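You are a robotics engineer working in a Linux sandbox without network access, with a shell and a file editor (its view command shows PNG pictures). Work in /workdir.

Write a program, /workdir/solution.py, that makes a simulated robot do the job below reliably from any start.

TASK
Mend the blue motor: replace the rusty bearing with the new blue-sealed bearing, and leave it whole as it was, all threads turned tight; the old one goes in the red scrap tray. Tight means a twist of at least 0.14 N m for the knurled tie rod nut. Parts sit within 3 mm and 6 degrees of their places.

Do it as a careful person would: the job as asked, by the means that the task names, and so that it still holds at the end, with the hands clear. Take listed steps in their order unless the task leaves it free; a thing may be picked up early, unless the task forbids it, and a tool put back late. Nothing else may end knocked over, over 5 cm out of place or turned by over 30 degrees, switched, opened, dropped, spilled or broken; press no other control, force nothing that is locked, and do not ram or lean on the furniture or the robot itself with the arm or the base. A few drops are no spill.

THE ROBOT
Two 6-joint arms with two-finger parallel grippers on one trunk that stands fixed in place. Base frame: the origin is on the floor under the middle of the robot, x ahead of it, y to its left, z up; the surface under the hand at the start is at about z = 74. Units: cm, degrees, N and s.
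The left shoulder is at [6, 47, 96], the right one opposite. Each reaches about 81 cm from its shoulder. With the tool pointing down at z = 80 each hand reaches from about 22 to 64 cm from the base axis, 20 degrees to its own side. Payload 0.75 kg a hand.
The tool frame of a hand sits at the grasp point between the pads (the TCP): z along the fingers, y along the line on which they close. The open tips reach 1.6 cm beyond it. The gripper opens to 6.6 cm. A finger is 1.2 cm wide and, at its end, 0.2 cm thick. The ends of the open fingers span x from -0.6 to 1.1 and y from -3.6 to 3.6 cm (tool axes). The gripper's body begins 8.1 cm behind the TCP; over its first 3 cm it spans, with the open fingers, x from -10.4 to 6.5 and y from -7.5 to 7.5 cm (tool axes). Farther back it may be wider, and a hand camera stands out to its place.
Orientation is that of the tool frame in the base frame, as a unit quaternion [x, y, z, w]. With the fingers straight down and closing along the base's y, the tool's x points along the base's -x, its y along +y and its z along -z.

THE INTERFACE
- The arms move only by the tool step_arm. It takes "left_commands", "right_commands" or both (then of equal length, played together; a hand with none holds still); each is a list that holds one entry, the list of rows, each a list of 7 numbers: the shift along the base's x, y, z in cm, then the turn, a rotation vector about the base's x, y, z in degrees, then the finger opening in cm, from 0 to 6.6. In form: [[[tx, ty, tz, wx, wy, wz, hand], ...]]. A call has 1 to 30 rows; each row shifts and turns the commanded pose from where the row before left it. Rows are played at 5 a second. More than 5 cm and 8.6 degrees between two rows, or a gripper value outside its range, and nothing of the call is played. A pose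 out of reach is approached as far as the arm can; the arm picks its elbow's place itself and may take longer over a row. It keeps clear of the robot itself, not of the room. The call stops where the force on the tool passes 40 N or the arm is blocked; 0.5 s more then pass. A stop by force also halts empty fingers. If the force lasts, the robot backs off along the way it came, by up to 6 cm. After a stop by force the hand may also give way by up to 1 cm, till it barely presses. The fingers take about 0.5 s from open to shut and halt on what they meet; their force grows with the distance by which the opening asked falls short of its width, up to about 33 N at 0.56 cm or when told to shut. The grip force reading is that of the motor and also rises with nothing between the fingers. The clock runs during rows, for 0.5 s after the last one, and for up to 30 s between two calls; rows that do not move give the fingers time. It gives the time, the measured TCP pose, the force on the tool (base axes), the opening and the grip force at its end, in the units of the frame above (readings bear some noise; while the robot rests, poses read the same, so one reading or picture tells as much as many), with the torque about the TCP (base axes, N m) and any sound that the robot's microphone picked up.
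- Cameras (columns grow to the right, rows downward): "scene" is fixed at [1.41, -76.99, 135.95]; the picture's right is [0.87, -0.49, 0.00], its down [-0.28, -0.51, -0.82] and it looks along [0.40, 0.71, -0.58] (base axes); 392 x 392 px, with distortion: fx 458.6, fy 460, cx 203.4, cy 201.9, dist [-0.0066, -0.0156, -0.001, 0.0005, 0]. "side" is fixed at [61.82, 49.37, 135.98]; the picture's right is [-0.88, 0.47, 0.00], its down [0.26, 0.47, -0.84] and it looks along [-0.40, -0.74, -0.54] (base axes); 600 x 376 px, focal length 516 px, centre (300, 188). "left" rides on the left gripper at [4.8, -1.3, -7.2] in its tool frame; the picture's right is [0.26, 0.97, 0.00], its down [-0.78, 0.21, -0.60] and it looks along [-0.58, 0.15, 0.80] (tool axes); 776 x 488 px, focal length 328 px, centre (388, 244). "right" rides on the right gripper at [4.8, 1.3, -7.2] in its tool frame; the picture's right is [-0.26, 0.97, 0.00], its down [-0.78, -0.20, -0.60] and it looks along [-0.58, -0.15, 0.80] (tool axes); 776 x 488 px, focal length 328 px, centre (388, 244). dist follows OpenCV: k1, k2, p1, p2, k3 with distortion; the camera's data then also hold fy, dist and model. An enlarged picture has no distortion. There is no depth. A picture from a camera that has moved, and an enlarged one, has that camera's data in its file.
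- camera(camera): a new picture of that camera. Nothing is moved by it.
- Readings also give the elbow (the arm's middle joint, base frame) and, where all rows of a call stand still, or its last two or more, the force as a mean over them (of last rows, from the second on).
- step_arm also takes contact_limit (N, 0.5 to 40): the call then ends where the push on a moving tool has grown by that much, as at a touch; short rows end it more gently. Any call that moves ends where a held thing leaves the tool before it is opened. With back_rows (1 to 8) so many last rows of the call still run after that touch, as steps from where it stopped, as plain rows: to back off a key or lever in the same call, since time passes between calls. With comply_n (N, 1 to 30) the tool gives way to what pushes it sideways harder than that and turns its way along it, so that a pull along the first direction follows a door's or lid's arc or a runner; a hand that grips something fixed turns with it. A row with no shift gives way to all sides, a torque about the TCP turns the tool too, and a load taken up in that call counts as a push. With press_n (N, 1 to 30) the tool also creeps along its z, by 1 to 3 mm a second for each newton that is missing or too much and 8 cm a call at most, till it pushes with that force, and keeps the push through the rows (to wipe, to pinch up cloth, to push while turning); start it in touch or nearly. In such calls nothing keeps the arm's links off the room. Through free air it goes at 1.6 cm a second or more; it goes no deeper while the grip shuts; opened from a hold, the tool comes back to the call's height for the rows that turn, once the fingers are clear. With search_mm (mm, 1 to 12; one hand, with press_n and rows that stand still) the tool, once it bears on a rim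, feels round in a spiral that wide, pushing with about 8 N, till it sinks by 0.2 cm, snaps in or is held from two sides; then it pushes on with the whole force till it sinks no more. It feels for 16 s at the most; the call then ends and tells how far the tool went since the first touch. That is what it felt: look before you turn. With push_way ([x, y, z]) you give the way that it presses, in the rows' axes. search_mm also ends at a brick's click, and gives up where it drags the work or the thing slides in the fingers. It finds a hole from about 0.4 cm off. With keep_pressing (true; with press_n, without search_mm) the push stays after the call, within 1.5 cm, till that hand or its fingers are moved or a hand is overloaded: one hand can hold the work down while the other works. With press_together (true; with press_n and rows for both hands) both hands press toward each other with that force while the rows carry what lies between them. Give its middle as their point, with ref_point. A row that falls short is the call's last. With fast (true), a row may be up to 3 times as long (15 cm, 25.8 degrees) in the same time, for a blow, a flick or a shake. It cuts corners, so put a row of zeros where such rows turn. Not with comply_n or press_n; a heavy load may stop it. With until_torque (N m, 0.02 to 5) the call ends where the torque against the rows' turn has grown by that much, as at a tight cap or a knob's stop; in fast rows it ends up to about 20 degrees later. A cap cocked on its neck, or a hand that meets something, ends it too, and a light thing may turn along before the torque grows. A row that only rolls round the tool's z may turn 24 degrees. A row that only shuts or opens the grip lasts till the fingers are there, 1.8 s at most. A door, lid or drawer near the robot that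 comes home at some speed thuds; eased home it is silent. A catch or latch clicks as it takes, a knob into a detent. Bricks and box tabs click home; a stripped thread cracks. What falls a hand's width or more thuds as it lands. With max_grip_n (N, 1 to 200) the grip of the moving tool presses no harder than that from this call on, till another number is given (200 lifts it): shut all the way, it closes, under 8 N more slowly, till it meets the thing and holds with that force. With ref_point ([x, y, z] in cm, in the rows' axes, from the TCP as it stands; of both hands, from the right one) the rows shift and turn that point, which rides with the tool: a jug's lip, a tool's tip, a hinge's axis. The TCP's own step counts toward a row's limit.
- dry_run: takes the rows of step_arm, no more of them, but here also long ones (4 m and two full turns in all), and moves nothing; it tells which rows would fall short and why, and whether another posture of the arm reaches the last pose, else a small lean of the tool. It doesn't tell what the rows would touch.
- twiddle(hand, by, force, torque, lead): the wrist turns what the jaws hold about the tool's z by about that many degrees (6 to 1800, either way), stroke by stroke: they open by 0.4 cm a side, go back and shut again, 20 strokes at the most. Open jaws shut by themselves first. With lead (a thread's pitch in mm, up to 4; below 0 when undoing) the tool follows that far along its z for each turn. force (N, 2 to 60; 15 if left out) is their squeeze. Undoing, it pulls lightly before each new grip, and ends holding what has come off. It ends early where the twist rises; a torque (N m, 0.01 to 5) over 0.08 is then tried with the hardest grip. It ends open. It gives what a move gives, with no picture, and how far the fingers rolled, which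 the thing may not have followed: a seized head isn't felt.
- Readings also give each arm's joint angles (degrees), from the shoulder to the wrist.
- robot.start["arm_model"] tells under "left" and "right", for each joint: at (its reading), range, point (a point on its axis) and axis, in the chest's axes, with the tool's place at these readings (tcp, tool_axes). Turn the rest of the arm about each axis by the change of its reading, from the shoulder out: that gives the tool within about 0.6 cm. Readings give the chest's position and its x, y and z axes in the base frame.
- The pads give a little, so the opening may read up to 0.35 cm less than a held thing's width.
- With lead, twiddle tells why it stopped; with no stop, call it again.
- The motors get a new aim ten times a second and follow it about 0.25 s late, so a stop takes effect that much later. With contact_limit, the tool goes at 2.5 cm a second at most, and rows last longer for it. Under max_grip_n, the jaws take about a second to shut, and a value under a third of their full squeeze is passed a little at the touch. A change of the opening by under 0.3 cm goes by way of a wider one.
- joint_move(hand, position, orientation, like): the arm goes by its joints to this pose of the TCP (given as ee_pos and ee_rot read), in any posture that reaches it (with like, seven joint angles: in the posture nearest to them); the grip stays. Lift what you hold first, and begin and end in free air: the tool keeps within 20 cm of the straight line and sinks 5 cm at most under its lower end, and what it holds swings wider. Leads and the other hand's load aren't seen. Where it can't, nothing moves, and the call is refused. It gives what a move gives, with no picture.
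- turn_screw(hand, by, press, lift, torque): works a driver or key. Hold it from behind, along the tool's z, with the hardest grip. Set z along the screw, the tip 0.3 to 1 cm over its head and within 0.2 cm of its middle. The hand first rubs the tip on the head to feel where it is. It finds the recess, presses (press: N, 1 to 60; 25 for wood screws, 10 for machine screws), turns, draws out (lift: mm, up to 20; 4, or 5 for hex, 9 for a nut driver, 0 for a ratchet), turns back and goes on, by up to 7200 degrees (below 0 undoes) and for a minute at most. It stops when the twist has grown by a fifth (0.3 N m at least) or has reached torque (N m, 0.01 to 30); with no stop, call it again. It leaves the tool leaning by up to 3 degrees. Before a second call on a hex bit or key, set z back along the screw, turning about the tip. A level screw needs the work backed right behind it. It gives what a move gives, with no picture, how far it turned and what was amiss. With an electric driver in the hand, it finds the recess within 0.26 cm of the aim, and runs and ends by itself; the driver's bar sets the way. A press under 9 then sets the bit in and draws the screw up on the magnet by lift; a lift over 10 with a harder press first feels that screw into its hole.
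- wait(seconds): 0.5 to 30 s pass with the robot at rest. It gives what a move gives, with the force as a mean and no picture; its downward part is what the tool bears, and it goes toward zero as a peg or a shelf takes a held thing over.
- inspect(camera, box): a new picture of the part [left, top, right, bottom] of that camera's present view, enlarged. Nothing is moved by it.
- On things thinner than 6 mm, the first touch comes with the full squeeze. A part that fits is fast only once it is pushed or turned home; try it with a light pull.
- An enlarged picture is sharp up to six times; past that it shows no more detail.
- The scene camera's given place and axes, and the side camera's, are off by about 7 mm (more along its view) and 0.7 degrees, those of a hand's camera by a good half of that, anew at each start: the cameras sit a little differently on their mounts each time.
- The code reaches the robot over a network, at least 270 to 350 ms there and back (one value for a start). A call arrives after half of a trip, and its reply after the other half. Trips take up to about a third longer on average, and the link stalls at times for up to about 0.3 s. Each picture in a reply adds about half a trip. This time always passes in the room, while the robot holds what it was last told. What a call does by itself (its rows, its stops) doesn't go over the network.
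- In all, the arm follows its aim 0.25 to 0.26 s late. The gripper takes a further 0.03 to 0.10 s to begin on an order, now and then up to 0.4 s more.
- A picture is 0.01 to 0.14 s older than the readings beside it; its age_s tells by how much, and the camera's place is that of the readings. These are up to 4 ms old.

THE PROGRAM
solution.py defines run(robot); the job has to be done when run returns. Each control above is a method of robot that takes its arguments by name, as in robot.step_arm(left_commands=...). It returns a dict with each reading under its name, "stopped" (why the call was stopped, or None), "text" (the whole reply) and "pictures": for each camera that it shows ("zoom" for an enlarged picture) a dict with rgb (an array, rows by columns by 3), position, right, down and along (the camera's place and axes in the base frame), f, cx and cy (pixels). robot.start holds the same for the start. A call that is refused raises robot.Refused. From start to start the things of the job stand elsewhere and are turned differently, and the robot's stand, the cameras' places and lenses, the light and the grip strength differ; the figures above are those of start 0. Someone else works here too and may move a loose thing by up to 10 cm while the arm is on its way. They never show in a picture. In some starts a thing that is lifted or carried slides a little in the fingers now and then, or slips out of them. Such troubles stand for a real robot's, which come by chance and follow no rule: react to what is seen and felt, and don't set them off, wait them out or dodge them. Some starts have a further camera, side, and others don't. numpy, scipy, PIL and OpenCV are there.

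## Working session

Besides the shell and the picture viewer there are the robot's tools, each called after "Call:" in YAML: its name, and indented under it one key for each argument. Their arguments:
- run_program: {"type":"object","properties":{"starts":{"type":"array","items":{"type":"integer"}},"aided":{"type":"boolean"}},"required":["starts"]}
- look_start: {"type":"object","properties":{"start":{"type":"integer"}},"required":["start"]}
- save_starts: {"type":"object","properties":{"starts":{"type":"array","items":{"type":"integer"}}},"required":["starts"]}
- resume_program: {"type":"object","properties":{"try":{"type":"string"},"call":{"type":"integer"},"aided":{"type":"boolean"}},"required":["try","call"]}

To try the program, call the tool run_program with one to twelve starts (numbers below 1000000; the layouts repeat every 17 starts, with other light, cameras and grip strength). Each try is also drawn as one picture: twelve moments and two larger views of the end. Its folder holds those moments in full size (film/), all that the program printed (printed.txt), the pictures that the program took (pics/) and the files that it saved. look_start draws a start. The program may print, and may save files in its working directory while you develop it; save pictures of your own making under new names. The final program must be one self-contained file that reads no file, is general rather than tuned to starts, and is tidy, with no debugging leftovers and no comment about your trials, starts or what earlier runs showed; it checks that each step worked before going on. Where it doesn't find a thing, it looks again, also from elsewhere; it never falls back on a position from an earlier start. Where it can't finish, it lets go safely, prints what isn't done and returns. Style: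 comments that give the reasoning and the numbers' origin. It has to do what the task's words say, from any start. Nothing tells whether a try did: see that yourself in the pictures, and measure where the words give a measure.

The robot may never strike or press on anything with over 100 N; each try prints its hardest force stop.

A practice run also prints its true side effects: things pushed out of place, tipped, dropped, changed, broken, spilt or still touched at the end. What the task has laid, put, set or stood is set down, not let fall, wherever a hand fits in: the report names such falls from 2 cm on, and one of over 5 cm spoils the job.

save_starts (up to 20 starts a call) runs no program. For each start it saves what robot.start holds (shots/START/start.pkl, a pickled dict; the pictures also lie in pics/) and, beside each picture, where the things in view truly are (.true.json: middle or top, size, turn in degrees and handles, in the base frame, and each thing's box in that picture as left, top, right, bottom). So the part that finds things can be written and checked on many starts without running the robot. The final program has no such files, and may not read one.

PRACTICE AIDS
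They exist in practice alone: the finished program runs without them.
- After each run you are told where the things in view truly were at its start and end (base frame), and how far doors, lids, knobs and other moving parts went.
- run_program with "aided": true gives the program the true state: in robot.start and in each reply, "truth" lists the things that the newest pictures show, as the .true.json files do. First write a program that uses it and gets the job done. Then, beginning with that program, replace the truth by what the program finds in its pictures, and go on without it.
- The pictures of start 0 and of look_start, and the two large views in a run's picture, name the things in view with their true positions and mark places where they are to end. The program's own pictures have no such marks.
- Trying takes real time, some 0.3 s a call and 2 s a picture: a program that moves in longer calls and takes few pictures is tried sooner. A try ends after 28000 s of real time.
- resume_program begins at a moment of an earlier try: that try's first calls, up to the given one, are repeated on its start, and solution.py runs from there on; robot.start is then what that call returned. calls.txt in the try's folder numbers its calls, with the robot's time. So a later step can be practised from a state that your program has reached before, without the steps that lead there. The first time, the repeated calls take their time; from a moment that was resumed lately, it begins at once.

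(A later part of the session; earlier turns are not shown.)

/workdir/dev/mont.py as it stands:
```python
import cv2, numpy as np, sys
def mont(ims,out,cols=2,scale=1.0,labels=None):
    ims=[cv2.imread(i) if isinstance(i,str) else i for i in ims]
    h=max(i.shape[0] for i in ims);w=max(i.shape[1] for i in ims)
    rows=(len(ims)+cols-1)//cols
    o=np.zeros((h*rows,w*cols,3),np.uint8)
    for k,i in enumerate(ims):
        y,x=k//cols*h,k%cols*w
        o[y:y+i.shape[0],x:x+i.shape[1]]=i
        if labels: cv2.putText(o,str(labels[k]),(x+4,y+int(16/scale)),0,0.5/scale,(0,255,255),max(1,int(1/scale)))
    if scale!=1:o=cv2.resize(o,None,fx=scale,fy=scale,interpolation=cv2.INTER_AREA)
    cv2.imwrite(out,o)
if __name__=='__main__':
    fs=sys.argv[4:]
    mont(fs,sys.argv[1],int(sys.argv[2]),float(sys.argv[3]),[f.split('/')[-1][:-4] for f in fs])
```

View /tmp/m.png

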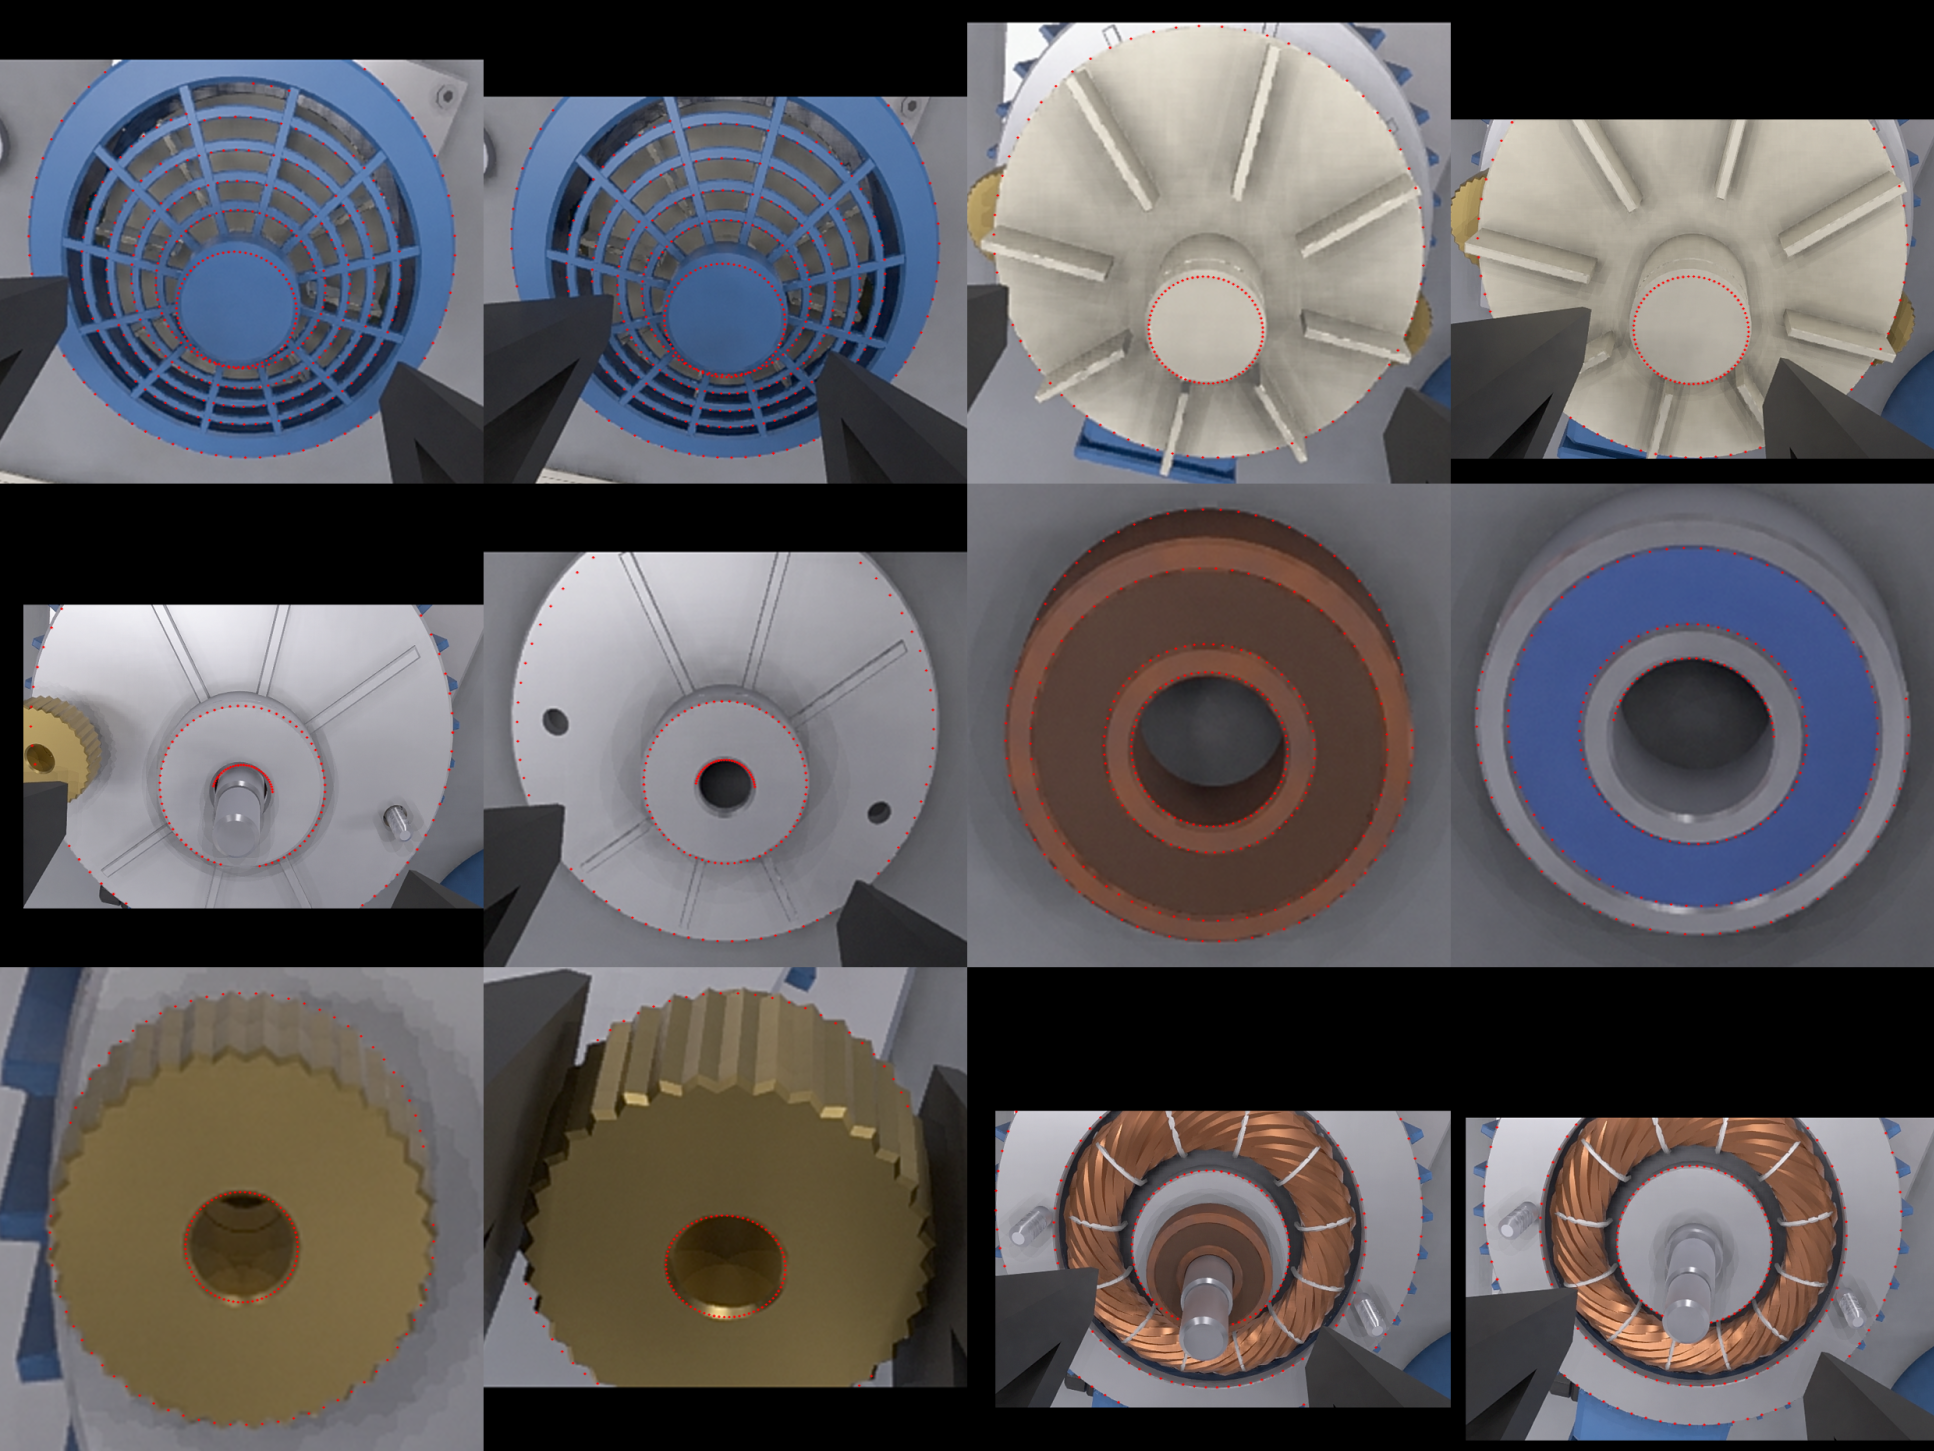

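```bash
cd /workdir && ls && ls src dev runs && cat src/a_head.py src/b_arm.py
```

```text
dev
pics
runs
shots
solution.py
src
start0
dev:
__pycache__
base0.py
base1.py
cal1.py
cal2.py
cal3.py
cal4.py
cal5.py
ex.py
exp1.py
fing.py
fr1.py
fr2.py
kin0.py
lib.py
mod1.py
mont.py
plot.py
spy.py
vis0.py

runs:
002_start0
003_start2
004_start2
005_start2
006_start2
006_start4
007_start2
007_start5
007_start6
008_start2
009_start2
010_start2
011_start2
012_start2
013_start2
014_start2
015_start2
015_start4
015_start5
016_start2
017_start2
018_start2
019_start2

src:
a_head.py
b_arm.py
c_view.py
d_fit.py
import re

import cv2
import numpy as np
from scipy.optimize import least_squares
from scipy.spatial.transform import Rotation

UP = np.array([0.0, 0.0, 1.0])
DOWN = np.diag([-1.0, 1.0, -1.0])   # tool pointing down, closing along the base's y


class Trouble(Exception):
    """A step did not work."""


def turn(vector):
    """Rotation matrix of a rotation vector in degrees."""
    return cv2.Rodrigues(np.radians(np.asarray(vector, float)))[0]


def turn_vector(matrix):
    return Rotation.from_matrix(matrix).as_rotvec(degrees=True)


def norm(vector):
    return float(np.linalg.norm(vector))


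def wrap(angle, period=360.0):
    return (angle + period / 2) % period - period / 2
class Chain:
    """Kinematics of one arm, from the robot's own arm model."""

    def __init__(self, start, side):
        model = start["arm_model"][side]
        chest = np.array(start["chest position"], float)
        self.home = np.array(model["at"], float)[JOINTS]
        self.points = np.array(model["point"], float)[JOINTS] + chest
        axes = np.array(model["axis"], float)[JOINTS]
        self.axes = axes / np.linalg.norm(axes, axis=1)[:, None]
        self.tcp = np.array(model["tcp"], float) + chest
        self.tool = Rotation.from_matrix(np.array(model["tool_axes"], float).T).as_matrix()
        self.shoulder = self.points[1]

    def forward(self, q):
        """Place, orientation and Jacobian (cm and degrees per degree) of the tool."""
        rot, shift, axes, points = np.eye(3), np.zeros(3), [], []
        for axis, point, angle in zip(self.axes, self.points, q - self.home):
            axes.append(rot @ axis)
            points.append(rot @ point + shift)
            step = turn(axis * angle)
            shift = shift + rot @ (point - step @ point)
            rot = rot @ step
        place, axes = rot @ self.tcp + shift, np.array(axes)
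        levers = np.cross(axes, place - np.array(points)).T
        return place, rot @ self.tool, np.vstack([np.radians(levers), axes.T])

    def inverse(self, place, rot, q):
        q = np.array(q, float)
        for _ in range(40):
            now, now_rot, jacobian = self.forward(q)
            miss = np.r_[place - now, turn_vector(rot @ now_rot.T)]
            if np.abs(miss).max() < 1e-3:
                break
            step = np.linalg.solve(jacobian.T @ jacobian + 1e-5 * np.eye(6), jacobian.T @ miss)
            q += step * min(1.0, 12.0 / np.abs(step).max())
            q[2] = max(q[2], STRAIGHTEST_ELBOW)
        return q


JOINTS = [0, 1, 3, 4, 5, 6]   # the third of the seven readings is no joint of this arm
STRAIGHTEST_ELBOW = 6.0
SAG = np.array([0.0, 2.4, 1.3, 0.0, 4.0, 0.0])
FRICTION = np.array([0.13, 0.10, 0.42, 0.17, 0.15, 0.15])
FRICTION_BY_LEVER = np.array([0.0, 1.45, 0.0, 0.0, 0.0, 0.0])
GIVE = np.degrees(1.0 / np.array([65.0, 400.0, 300.0, 15.0, 55.0, 15.0]))
WORTH_MOVING = np.array([0.05, 0.06, 0.08, 0.15, 0.12, 0.25])
LEARNING = np.array([0.3, 0.6, 0.6, 0.3, 0.3, 0.2])


class Arm:
    """One arm: moves that make up for the sag and the friction of its joints."""

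    def __init__(self, robot, side):
        self.robot, self.side = robot, side
        self.chain = Chain(robot.start, side)
        self.lag = {-1: np.zeros(6), 1: np.zeros(6)}
        self.read(robot.start)
        self.aim = (self.place, self.rot)
        self.opening = 6.6

    def read(self, reply):
        value = lambda name: np.array(reply[f"{self.side}_{name}"], float)
        self.reply = reply
        self.place = value("ee_pos")
        self.rot = Rotation.from_quat(value("ee_rot")).as_matrix()
        self.q = self.chain.inverse(self.place, self.rot, value("joint angles")[JOINTS])
        self.width = float(value("gripper_width"))
        self.force = value("mean force" if f"{self.side}_mean force" in reply else "force")
        self.torque = value("ft_torque")
        self.stopped = reply.get("stopped")
        self.heard = " ".join(line for line in reply.get("text", "").split("\n") if line.startswith("heard"))

    def jump(self, place, rot):
        reply = self.robot.joint_move(hand=self.side, position=[float(v) for v in place],
                                      orientation=[float(v) for v in Rotation.from_matrix(rot).as_quat()])
        self.read(reply)
        self.aim = (self.place, self.rot) if self.stopped else (np.array(place, float), rot)

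    def play(self, poses, **options):
        """Command these (place, orientation, opening) in turn. False if the robot stopped."""
        rows, aims = [], [self.aim]
        for place, rot, opening in poses:
            old_place, old_rot = aims[-1]
            shift, spin = place - old_place, turn_vector(rot @ old_rot.T)
            pure_roll = norm(shift) < 1e-6 and norm(np.cross(spin, old_rot[:, 2])) < 1e-3
            parts = int(max(1, np.ceil(norm(shift) / 4.8), np.ceil(norm(spin) / (24.01 if pure_roll else 8.4))))
            for k in range(1, parts + 1):
                rows.append([float(v) for v in (*(shift / parts), *(spin / parts), opening)])
                aims.append((old_place + shift * k / parts, turn(spin * k / parts) @ old_rot))
        for first in range(0, len(rows), 30):
            batch = rows[first:first + 30]
            self.read(self.robot.step_arm(**{f"{self.side}_commands": [batch]}, **options))
            self.aim, self.opening = aims[first + len(batch)], batch[-1][6]
            if self.stopped:
                self.aim = self.aim_after_stop(aims[first:first + len(batch) + 1])
                return False
        return True

    def aim_after_stop(self, aims):
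        row = re.search(r"row (\d+)", self.stopped)
        if "row's line" not in self.stopped or not row:
            return self.place, self.rot
        row = min(int(row.group(1)), len(aims) - 1)
        (old_place, _), (place, rot) = aims[row - 1], aims[row]
        way = (place - old_place) / max(norm(place - old_place), 1e-9)
        return place + way * ((self.place - place) @ way), rot

    def lead(self, q, way, push=None):
        """How far the joints' aims must lie beyond q for them to get there, moving that way."""
        levers = np.degrees(self.chain.forward(q)[2][:3]) / 100.0
        friction = FRICTION + FRICTION_BY_LEVER * np.abs(levers[2])
        learnt = (self.lag[1] * (1 + way) + self.lag[-1] * (1 - way)) / 2
        lead = SAG * levers[2] + friction * way + learnt
        return lead if push is None else lead + GIVE * (levers.T @ push)

    def aim_for(self, q, way=np.zeros(6), push=None):
        return self.chain.forward(q + self.lead(q, way, push))[:2]

    def glide(self, place, rot=None, pace=2.5, push=None, opening=None, rest=1, learn=False, **options):
        """One straight move, of at most pace cm a row, that ends gently."""
        place = np.array(place, float)
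        rot = self.rot if rot is None else rot
        opening = self.opening if opening is None else opening
        origin, origin_rot, origin_q = self.place, self.rot, self.q
        spin = turn_vector(rot @ origin_rot.T)
        count = int(max(1, np.ceil(norm(place - origin) / pace), np.ceil(norm(spin) / 7.5)))
        shares = np.cumsum([0.5] + [1.0] * (count - 1) + [0.3, 0.2] if count > 1 else [0.6, 0.4]) / count
        shares /= shares[-1]
        poses, q, passed, way = [], origin_q, origin_q, np.zeros(6)
        for share in shares:
            q = self.chain.inverse(origin + share * (place - origin), turn(share * spin) @ origin_rot, q)
            moving = np.abs(q - passed) > WORTH_MOVING
            way, passed = np.where(moving, np.sign(q - passed), way), np.where(moving, q, passed)
            poses.append((*self.aim_for(q, way, push), opening))
        done = self.play(poses + poses[-1:] * rest, **options)
        if done and learn:
            for sign in (-1, 1):
                self.lag[sign] = np.clip(self.lag[sign] + LEARNING * (q - self.q) * (way == sign), -0.6, 0.6)
        return done

    def move(self, place, rot=None, within=None, **options):
        """A move through free air, corrected until the tool lies within so many cm of the place."""
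        rot = self.rot if rot is None else rot
        for _ in range(4 if within else 1):
            if not self.glide(place, rot, learn=bool(within), **options):
                raise Trouble(f"the {self.side} arm was stopped: {self.stopped}")
            miss = (self.place - place) * [1.0, 1.0, 0.6]
            if within and norm(miss) < within and norm(turn_vector(rot @ self.rot.T)) < 0.8:
                break

    def grip(self, opening, rows=3, **options):
        """Open or shut the fingers, with the joints' aims in the middle of their friction."""
        aim = self.aim_for(self.q)
        return self.play([(*aim, self.opening)] + [(*aim, opening)] * rows, **options)

    def rolled(self, angle, opening, step=24.0):
        """Poses that roll the aim about its own axis, anticlockwise seen from above."""
        place, rot = self.aim
        count = int(np.ceil(abs(angle) / step))
        return [(place, turn(-rot[:, 2] * angle * k / count) @ rot, opening) for k in range(1, count + 1)]
```

```bash
cd /workdir && cat src/c_view.py src/d_fit.py dev/lib.py dev/mod1.py
```

```text
class View:
    """A picture with its camera."""

    def __init__(self, picture, gains=np.ones(3)):
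        self.rgb = np.asarray(picture["rgb"], np.float32) * np.asarray(gains, np.float32)
        self.place = np.array(picture["position"], float)
        axes = np.array([picture["right"], picture["down"], picture["along"]], float)
        self.axes = Rotation.from_matrix(axes).as_matrix()
        self.f, self.centre = float(picture["f"]), np.array([picture["cx"], picture["cy"]], float)
        self.size = np.array(self.rgb.shape[1::-1])
        self.open = np.ones(self.rgb.shape[:2], np.float32)
        self.blurs = {}

    def project(self, points):
        local = (points - self.place) @ self.axes.T
        return self.centre + self.f * local[..., :2] / np.maximum(local[..., 2:], 0.5)

    def hit(self, pixels, height):
        """Where the rays of these pixels meet a level plane."""
        pixels = np.asarray(pixels, float)
        rays = np.concatenate([(pixels - self.centre) / self.f, np.ones(pixels.shape[:-1] + (1,))], -1) @ self.axes
        return self.place + rays * (height - self.place[2]) / np.minimum(rays[..., 2:], -1e-3)

    def blurred(self, sigma):
        if sigma not in self.blurs:
            self.blurs[sigma] = cv2.GaussianBlur(self.rgb, (0, 0), sigma)
        return self.blurs[sigma]

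    def shows(self, pixels):
        return sample(self.open, pixels, cv2.BORDER_CONSTANT) > 0.99


def sample(image, pixels, border=cv2.BORDER_REPLICATE):
    """Values of an image between its pixels."""
    flat = pixels.reshape(-1, 2) - 0.5
    grid = np.zeros((-(-len(flat) // 512) * 512, 2), np.float32)
    grid[:len(flat)] = np.clip(flat, -9.0, 2000.0)
    values = cv2.remap(image, grid.reshape(-1, 512, 2), None, cv2.INTER_LINEAR, borderMode=border)
    return values.reshape(len(grid), -1)[:len(flat)].reshape(pixels.shape[:-1] + image.shape[2:])


def find_edges(image, pixels, normals, contrasts, reach):
    """Offset and strength of the best edge along each normal."""
    steps = np.arange(-reach - 1.5, reach + 1.51, 0.5)
    profile = sample(image, pixels[:, None] + normals[:, None] * steps[:, None])
    slope, steps = profile[:, 2:] - profile[:, :-2], steps[1:-1]
    strength = np.where(contrasts.any(1)[:, None], np.einsum("nsc,nc->ns", slope, contrasts),
                        np.linalg.norm(slope, axis=2))
    peaks = (strength[:, 1:-1] >= strength[:, :-2]) & (strength[:, 1:-1] >= strength[:, 2:])
    best = np.argmax(strength[:, 1:-1] * peaks * np.exp(-0.5 * (steps[1:-1] / (0.7 * reach)) ** 2), axis=1)
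    rows = np.arange(len(best))
    before, peak, after = (strength[rows, best + k] for k in range(3))
    fine = np.clip(0.25 * (before - after) / np.minimum(before - 2 * peak + after, -1e-6), -0.5, 0.5)
    return steps[best + 1] + fine, peak * peaks[rows, best]
class Pose:
    """Where a part is: the middle of its foot, and its axes."""

    def __init__(self, place, rot=np.eye(3), quality=1.0):
        self.place, self.rot, self.quality = np.array(place, float), rot, quality

    def at(self, points):
        return points @ self.rot.T + self.place

    def tilt(self):
        return float(np.degrees(np.arccos(np.clip(self.rot[2, 2], -1.0, 1.0))))


ANY = np.zeros(3)
NEAR, FAR, BOTH = 1, -1, 0


def ring(radius, height, contrast=ANY, half=BOTH, count=48, middle=(0.0, 0.0)):
    """A level circular edge; contrast is the change of colour across it, going outward."""
    angles = (np.arange(count) + 0.25) * 2 * np.pi / count
    out = np.c_[np.cos(angles), np.sin(angles), np.zeros(count)]
    return np.c_[out * radius + [*middle, height], np.cross(UP, out), out, np.tile([*contrast, half], (count, 1))]


def line(start, end, out, contrast=ANY, half=BOTH, count=6):
    """A straight edge; contrast is the change of colour across it, going the way of out."""
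    start, end = np.array(start, float), np.array(end, float)
    rest = np.r_[(end - start) / norm(end - start), out, contrast, half]
    return np.c_[np.linspace(start, end, count), np.tile(rest, (count, 1))]


def spun(edges, angles):
    """Copies of edges, turned about the part's axis."""
    return np.vstack([np.c_[(edges[:, :9].reshape(-1, 3) @ turn(UP * angle).T).reshape(-1, 9), edges[:, 9:]]
                      for angle in angles])


def hidden(points, eye, solids):
    """Which points lie behind one of the upright cylinders (radius, foot, top) on the part's axis."""
    behind = np.zeros(len(points), bool)
    way = eye - points
    for radius, foot, top in solids:
        ends = np.sort((np.array([foot + 0.02, top - 0.02]) - points[:, 2:]) / way[:, 2:], axis=1).clip(0.0, 1.0)
        nearest = -np.sum(points[:, :2] * way[:, :2], axis=1) / np.sum(way[:, :2] ** 2, axis=1)
        nearest = points[:, :2] + way[:, :2] * nearest.clip(ends[:, 0], ends[:, 1])[:, None]
        behind |= (ends[:, 1] > ends[:, 0]) & (np.linalg.norm(nearest, axis=1) < radius)
    return behind


def edges_in_view(view, edges, solids, pose):
    """The edge points that the picture should show: place, pixel, normal in the picture, contrast."""
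    points = pose.at(edges[:, :3])
    pixels = view.project(points)
    along = view.project(points + 0.01 * edges[:, 3:6] @ pose.rot.T) - pixels
    out = view.project(points + 0.01 * edges[:, 6:9] @ pose.rot.T) - pixels
    normals = along[:, ::-1] * [1.0, -1.0] / np.maximum(np.linalg.norm(along, axis=1), 1e-9)[:, None]
    normals *= np.sign(np.sum(normals * out, axis=1))[:, None]
    eye = (view.place - pose.place) @ pose.rot
    facing = np.sum((eye - edges[:, :3]) * edges[:, 6:9], axis=1) * edges[:, 12] >= 0
    seen = facing & view.shows(pixels) & ~hidden(edges[:, :3], eye, solids)
    return points[seen], pixels[seen], normals[seen], edges[seen, 9:12]


def fit_edges(view, edges, solids, guess, tilt_doubt, yaw_doubt=5.0, reaches=(0.25, 0.2, 0.14, 0.1, 0.07, 0.06)):
    """Pull a model's edges onto the picture's. The quality is the share of them that met one."""
    pose = Pose(guess.place, guess.rot, 0.0)
    scale = view.f / max((pose.at(edges[:, :3].mean(axis=0)) - view.place) @ view.axes[2], 3.0)
    image = view.blurred(0.8 if scale < 50 else 1.3)
    noise = max(0.5, 0.012 * scale)
    doubts = np.array([1.0, 1.0, 1.0, tilt_doubt, tilt_doubt, yaw_doubt])
    for reach in reaches:
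        points, pixels, normals, contrasts = edges_in_view(view, edges, solids, pose)
        if len(points) < 20:
            return Pose(pose.place, pose.rot, 0.0)
        offsets, strengths = find_edges(image, pixels, normals, contrasts, max(2.0, reach * scale))
        depths = (points - view.place) @ view.axes[2]
        sideways = np.sum(normals * (pixels - view.centre), axis=1) / view.f
        slopes = np.c_[normals, -sideways] @ view.axes * (view.f / depths)[:, None]
        jacobian = np.c_[slopes, np.radians(np.cross(points - pose.place, slopes))]
        drift = np.r_[pose.place - guess.place, turn_vector(pose.rot @ guess.rot.T)]
        step = np.zeros(6)
        for width in np.geomspace(max(noise, 0.4 * reach * scale), max(noise, 0.12 * reach * scale), 5):
            weights = np.clip(strengths / CLEAR_EDGE, 0.0, 1.0) / (1 + ((offsets - jacobian @ step) / width) ** 2) ** 2
            weights *= 30.0 / len(points) / noise ** 2
            step = np.linalg.solve(jacobian.T @ (jacobian * weights[:, None]) + np.diag(doubts ** -2),
                                   jacobian.T @ (weights * offsets) - drift / doubts ** 2)
        met = (np.abs(offsets - jacobian @ step) < 1.6 * noise) & (strengths > 0.4 * CLEAR_EDGE)
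        pose = Pose(pose.place + step[:3], turn(step[3:]) @ pose.rot, met.sum() / max(len(met), 0.3 * len(edges)))
    return pose


CLEAR_EDGE = 5.0
import sys,pickle,glob
sys.path.insert(0,'/workdir/dev')
for _f in sorted(glob.glob('/workdir/src/[abcde]_*.py')): exec(compile(open(_f).read(),_f,'exec'))
from mont import mont
np.set_printoptions(suppress=True,precision=2,linewidth=200)
def oldpics(run):
    L=pickle.load(open(glob.glob(f'/workdir/runs/{run:03d}_start2/log.pkl')[0],'rb'))
    if run==3: return [dict(pic=r['pictures']['left'],cam='left',truth=None) for r in L]
    return [l for l in L if 'pic' in l]
def bgr(v,g=.75): return (255*np.clip(v.rgb[...,::-1]/255,0,1)**g).astype(np.uint8).copy()
CAM0=np.array([4.84,-1.32,-7.26])
_st=pickle.load(open('/workdir/shots/2/start.pkl','rb'));_v=View(_st['pictures']['left']);_R=Rotation.from_quat(_st['left_ee_rot']).as_matrix()
CP=_R.T@(_v.place-_st['left_ee_pos']);CA=_v.axes@_R
E2=turn([2,-1.5,-.9]).T
def view2(l,off=(.1,.59,-.37),E=E2):
    v=View(l['pic']);R=Rotation.from_matrix(v.axes.T@CA).as_matrix();t=v.place-R@CP
    v.place=t+E@R@(CP+off);v.axes=v.axes@E.T;v.tcp=t;v.tool=E@R
    w=l['last']['left_gripper_width'] if 'last' in l else 6.6
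    m=np.ones(v.open.shape,np.uint8)
    for sg in(-1,1):
        P=np.array([[x,sg*(w/2+y),z] for x,y,z in[(.9,-.03,1.66),(-.17,-.03,1.66),(.9,.28,1.66),(-.17,.28,1.66),(1.9,.3,-3),(-1.75,.3,-3),(1.9,2.3,-3),(-1.75,2.3,-3)]])
        cv2.fillConvexPoly(m,cv2.convexHull(v.project(P@v.tool.T+t).astype(np.int32)),0)
    v.open=m.astype(np.float32);return v
def overlay(v,edges,solids,pose,crop=True,size=620):
    im=bgr(v);_,u,n,_=edges_in_view(v,edges,solids,pose)
    allu=v.project(pose.at(edges[:,:3]));c=(allu.min(0)+allu.max(0))/2;h=(allu.max(0)-allu.min(0)).max()*.56
    k=size/2/h;M=np.array([[k,0,size/2-k*c[0]+k*.5-.5],[0,k,size/2-k*c[1]+k*.5-.5]])
    im=cv2.warpAffine(im,M,(size,size),flags=cv2.INTER_CUBIC)
    for p in u:cv2.circle(im,tuple(int(round(x*8)) for x in((p-c)*k+size/2-.5)),8,(0,0,255),-1,cv2.LINE_AA,3)
    return im
def bundle(views,poses,rings,solids,sig=.12,tilt=.6,fix={},reaches=(.15,.12,.1,.08,.06,.05)):
    rings=[list(r) for r in rings];home=poses;poses=list(poses)
    sigs=np.broadcast_to(sig,len(views))
    mk=lambda:np.vstack([ring(r,z,c,h,72) for r,z,c,h in rings])
    for it,reach in enumerate(reaches):
        A=[];b=[];K=len(rings);N=2*K+5*len(views);stats=np.zeros((K,2))
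        for i,v in enumerate(views):
            if it==0:poses[i]=fit_edges(v,mk(),solids,poses[i],tilt)
            p=poses[i];sc=v.f/((p.place-v.place)@v.axes[2])
            for k,(r,z,c,h) in enumerate(rings):
                P,u,n,C=edges_in_view(v,ring(r,z,c,h,72),solids,p)
                if not len(P):continue
                d,s=find_edges(v.blurred(.8 if sc<50 else 1.3),u,n,C,max(2,reach*sc))
                g=np.c_[n,-np.sum(n*(u-v.centre),1)/v.f]@v.axes*(v.f/((P-v.place)@v.axes[2]))[:,None]
                L=(P-p.place)@p.rot;L[:,2]=0;out=(L/np.linalg.norm(L,axis=1)[:,None])@p.rot.T
                J=np.zeros((len(P),N));J[:,2*k]=np.sum(g*out,1);J[:,2*k+1]=g@p.rot[:,2]
                J[:,2*K+5*i:2*K+5*i+5]=np.c_[g,np.radians(np.cross(P-p.place,g))[:,:2]]
                ns=max(.5,.012*sc);w=np.clip(s/5,0,1)/(1+(d/max(ns,reach*sc*.3))**2)/ns*.4
                A.append(J*w[:,None]);b.append(d*w);stats[k]+=[len(d),((np.abs(d)<1.6*ns)&(s>2)).sum()]
            J=np.zeros((5,N));w=1/np.r_[[sigs[i]]*3,tilt,tilt];J[:,2*K+5*i:2*K+5*i+5]=np.diag(w)
            A.append(J);b.append(-w*np.r_[p.place-home[i].place,turn_vector(p.rot)[:2]])
        J=np.zeros((2*K,N));J[:,:2*K]=np.eye(2*K)*3
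        for k in fix:J[k,k]=1e3
        A.append(J);b.append(np.zeros(2*K))
        x=np.linalg.lstsq(np.vstack(A),np.concatenate(b),rcond=None)[0]
        for k in range(K):rings[k][0]+=x[2*k];rings[k][1]+=x[2*k+1]
        for i,p in enumerate(poses):y=x[2*K+5*i:2*K+5*i+5];poses[i]=Pose(p.place+y[:3],turn([*y[3:],0])@p.rot)
    for (r,z,c,h),s in zip(rings,stats):print('  ring %.3f %.3f'%(r,z),'n',int(s[0]),'met %.2f'%(s[1]/max(s[0],1)))
    for p,h in zip(poses,home):print('  pose',p.place-h.place,turn_vector(p.rot)[:2])
    return mk(),poses
BLUE=np.array([-.7,0,.7]);BRIGHT=np.ones(3)/3**.5;BRASS=np.array([.55,.25,-.8])
OFF=np.array([.15,0,-.15])
exec(open('/workdir/dev/lib.py').read())
P3,P8,P9,P13,P14,P17,P18,P19=[oldpics(r) for r in(3,8,9,13,14,17,18,19)]
ims=[]
def go(name,ls,ps,rings,solids,show,**k):
    print(name);V=[view2(l) for l in ls]
    e,poses=bundle(V,[Pose(np.array(p)+OFF) for p in ps],rings,solids,**k)
    for i in show:ims.append(overlay(V[i],e,solids,poses[i]))
    return V,poses
B=np.array([-.55,0,.83])
ls=[P3[i] for i in(0,2,3,4,5,6,7,8,20,21,22,23)]+P8[1:4]
rings=[(6.15,6.25,-B,FAR),(6.15,6.25,-B,NEAR),(5.1,6.3,B,NEAR)]
for r in(2.37,3.08,3.8,4.51):rings+=[(r-.1,6.3,B,NEAR),(r+.1,6.3,-B,FAR)]
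rings+=[(1.62,7.8,ANY,BOTH)]
rings.pop(1)
go('cowl',ls,[(37,15,83.6)]*len(ls),rings,[(1.62,6.3,7.8)],[3,13],sig=.2)
ls=P8[5:8]+P9[0:3]+[P9[4],P13[4],P18[3]]
go('fan',ls,[(37,15,86.9)]*6+[(31.7,33.3,74)]*3,[(4.7,.15,-BRASS,FAR),(4.7,0,-BRASS,NEAR),(1.1,2.7,ANY,BOTH)],[(1.1,0,2.7)],[1,3],sig=.15)
ls=[P13[4],P13[5],P13[2],P17[0],P17[1],P17[2],P14[9],P9[7],P18[1],P9[6]]
go('shield',ls,[(37,15,84)]*8+[(26.9,45.2,74),(37,15,84)],[(5.5,.55,ANY,FAR),(5.5,.0,ANY,NEAR),(2.05,2,ANY,FAR),(2.0,2,ANY,NEAR),(.7,2,BRIGHT,NEAR),(.7,2,BRIGHT,FAR)],[(2.0,0,2),(.52,2,5)],[1,8],sig=.12)
ls=[P18[i] for i in(8,4,5,6)]
go('rusty',ls,[(24.9,22,74),(37,15,84.4),(37,15,84.4),(36.9,14.9,90.4)],[(1.55,.97,-BRASS,FAR),(1.55,0,-BRASS,NEAR),(1.36,1,BRIGHT,BOTH),(.77,1,-BRIGHT,BOTH),(.6,1,BRIGHT,BOTH)],[],[0],sig=.12)
ls=[P18[i] for i in(10,11,12,13)]
go('new',ls,[(38.3,0.1,74),(38.3,0,74),(37,15,89.5),(37,15,84.4)],[(1.55,.97,ANY,FAR),(1.36,1,-BLUE,BOTH),(.77,1,BLUE,BOTH),(.6,1,ANY,NEAR)],[],[0],sig=.12)
ls=[P13[2],P13[0],P17[0],P13[1],P9[6],P9[8],P9[7]]
go('nut',ls,[(37,10.5,85.05),(36.5,19.8,90.65),(37,10.5,90.85),(43.9,47.4,74),(37,10.5,84.6),(37,19.5,84.6),(37,19.5,84.6)],[(1.0,2.1,-BRASS,FAR),(1.02,1.0,-BRASS,NEAR),(.3,2.1,ANY,BOTH)],[],[0,1],sig=.12)
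ls=[P18[i] for i in(2,3,4,6,9,13)]
go('housing',ls,[(37,15,84)]*6,[(5.5,0,ANY,FAR),(4.05,0,BRIGHT,NEAR),(4.05,0,BRIGHT,FAR),(2.0,0,-BRIGHT,BOTH),(.45,5,ANY,BOTH)],[(.5,0,5)],[2,4],sig=.12)
mont(ims,'/tmp/m.png',4,.78)
```

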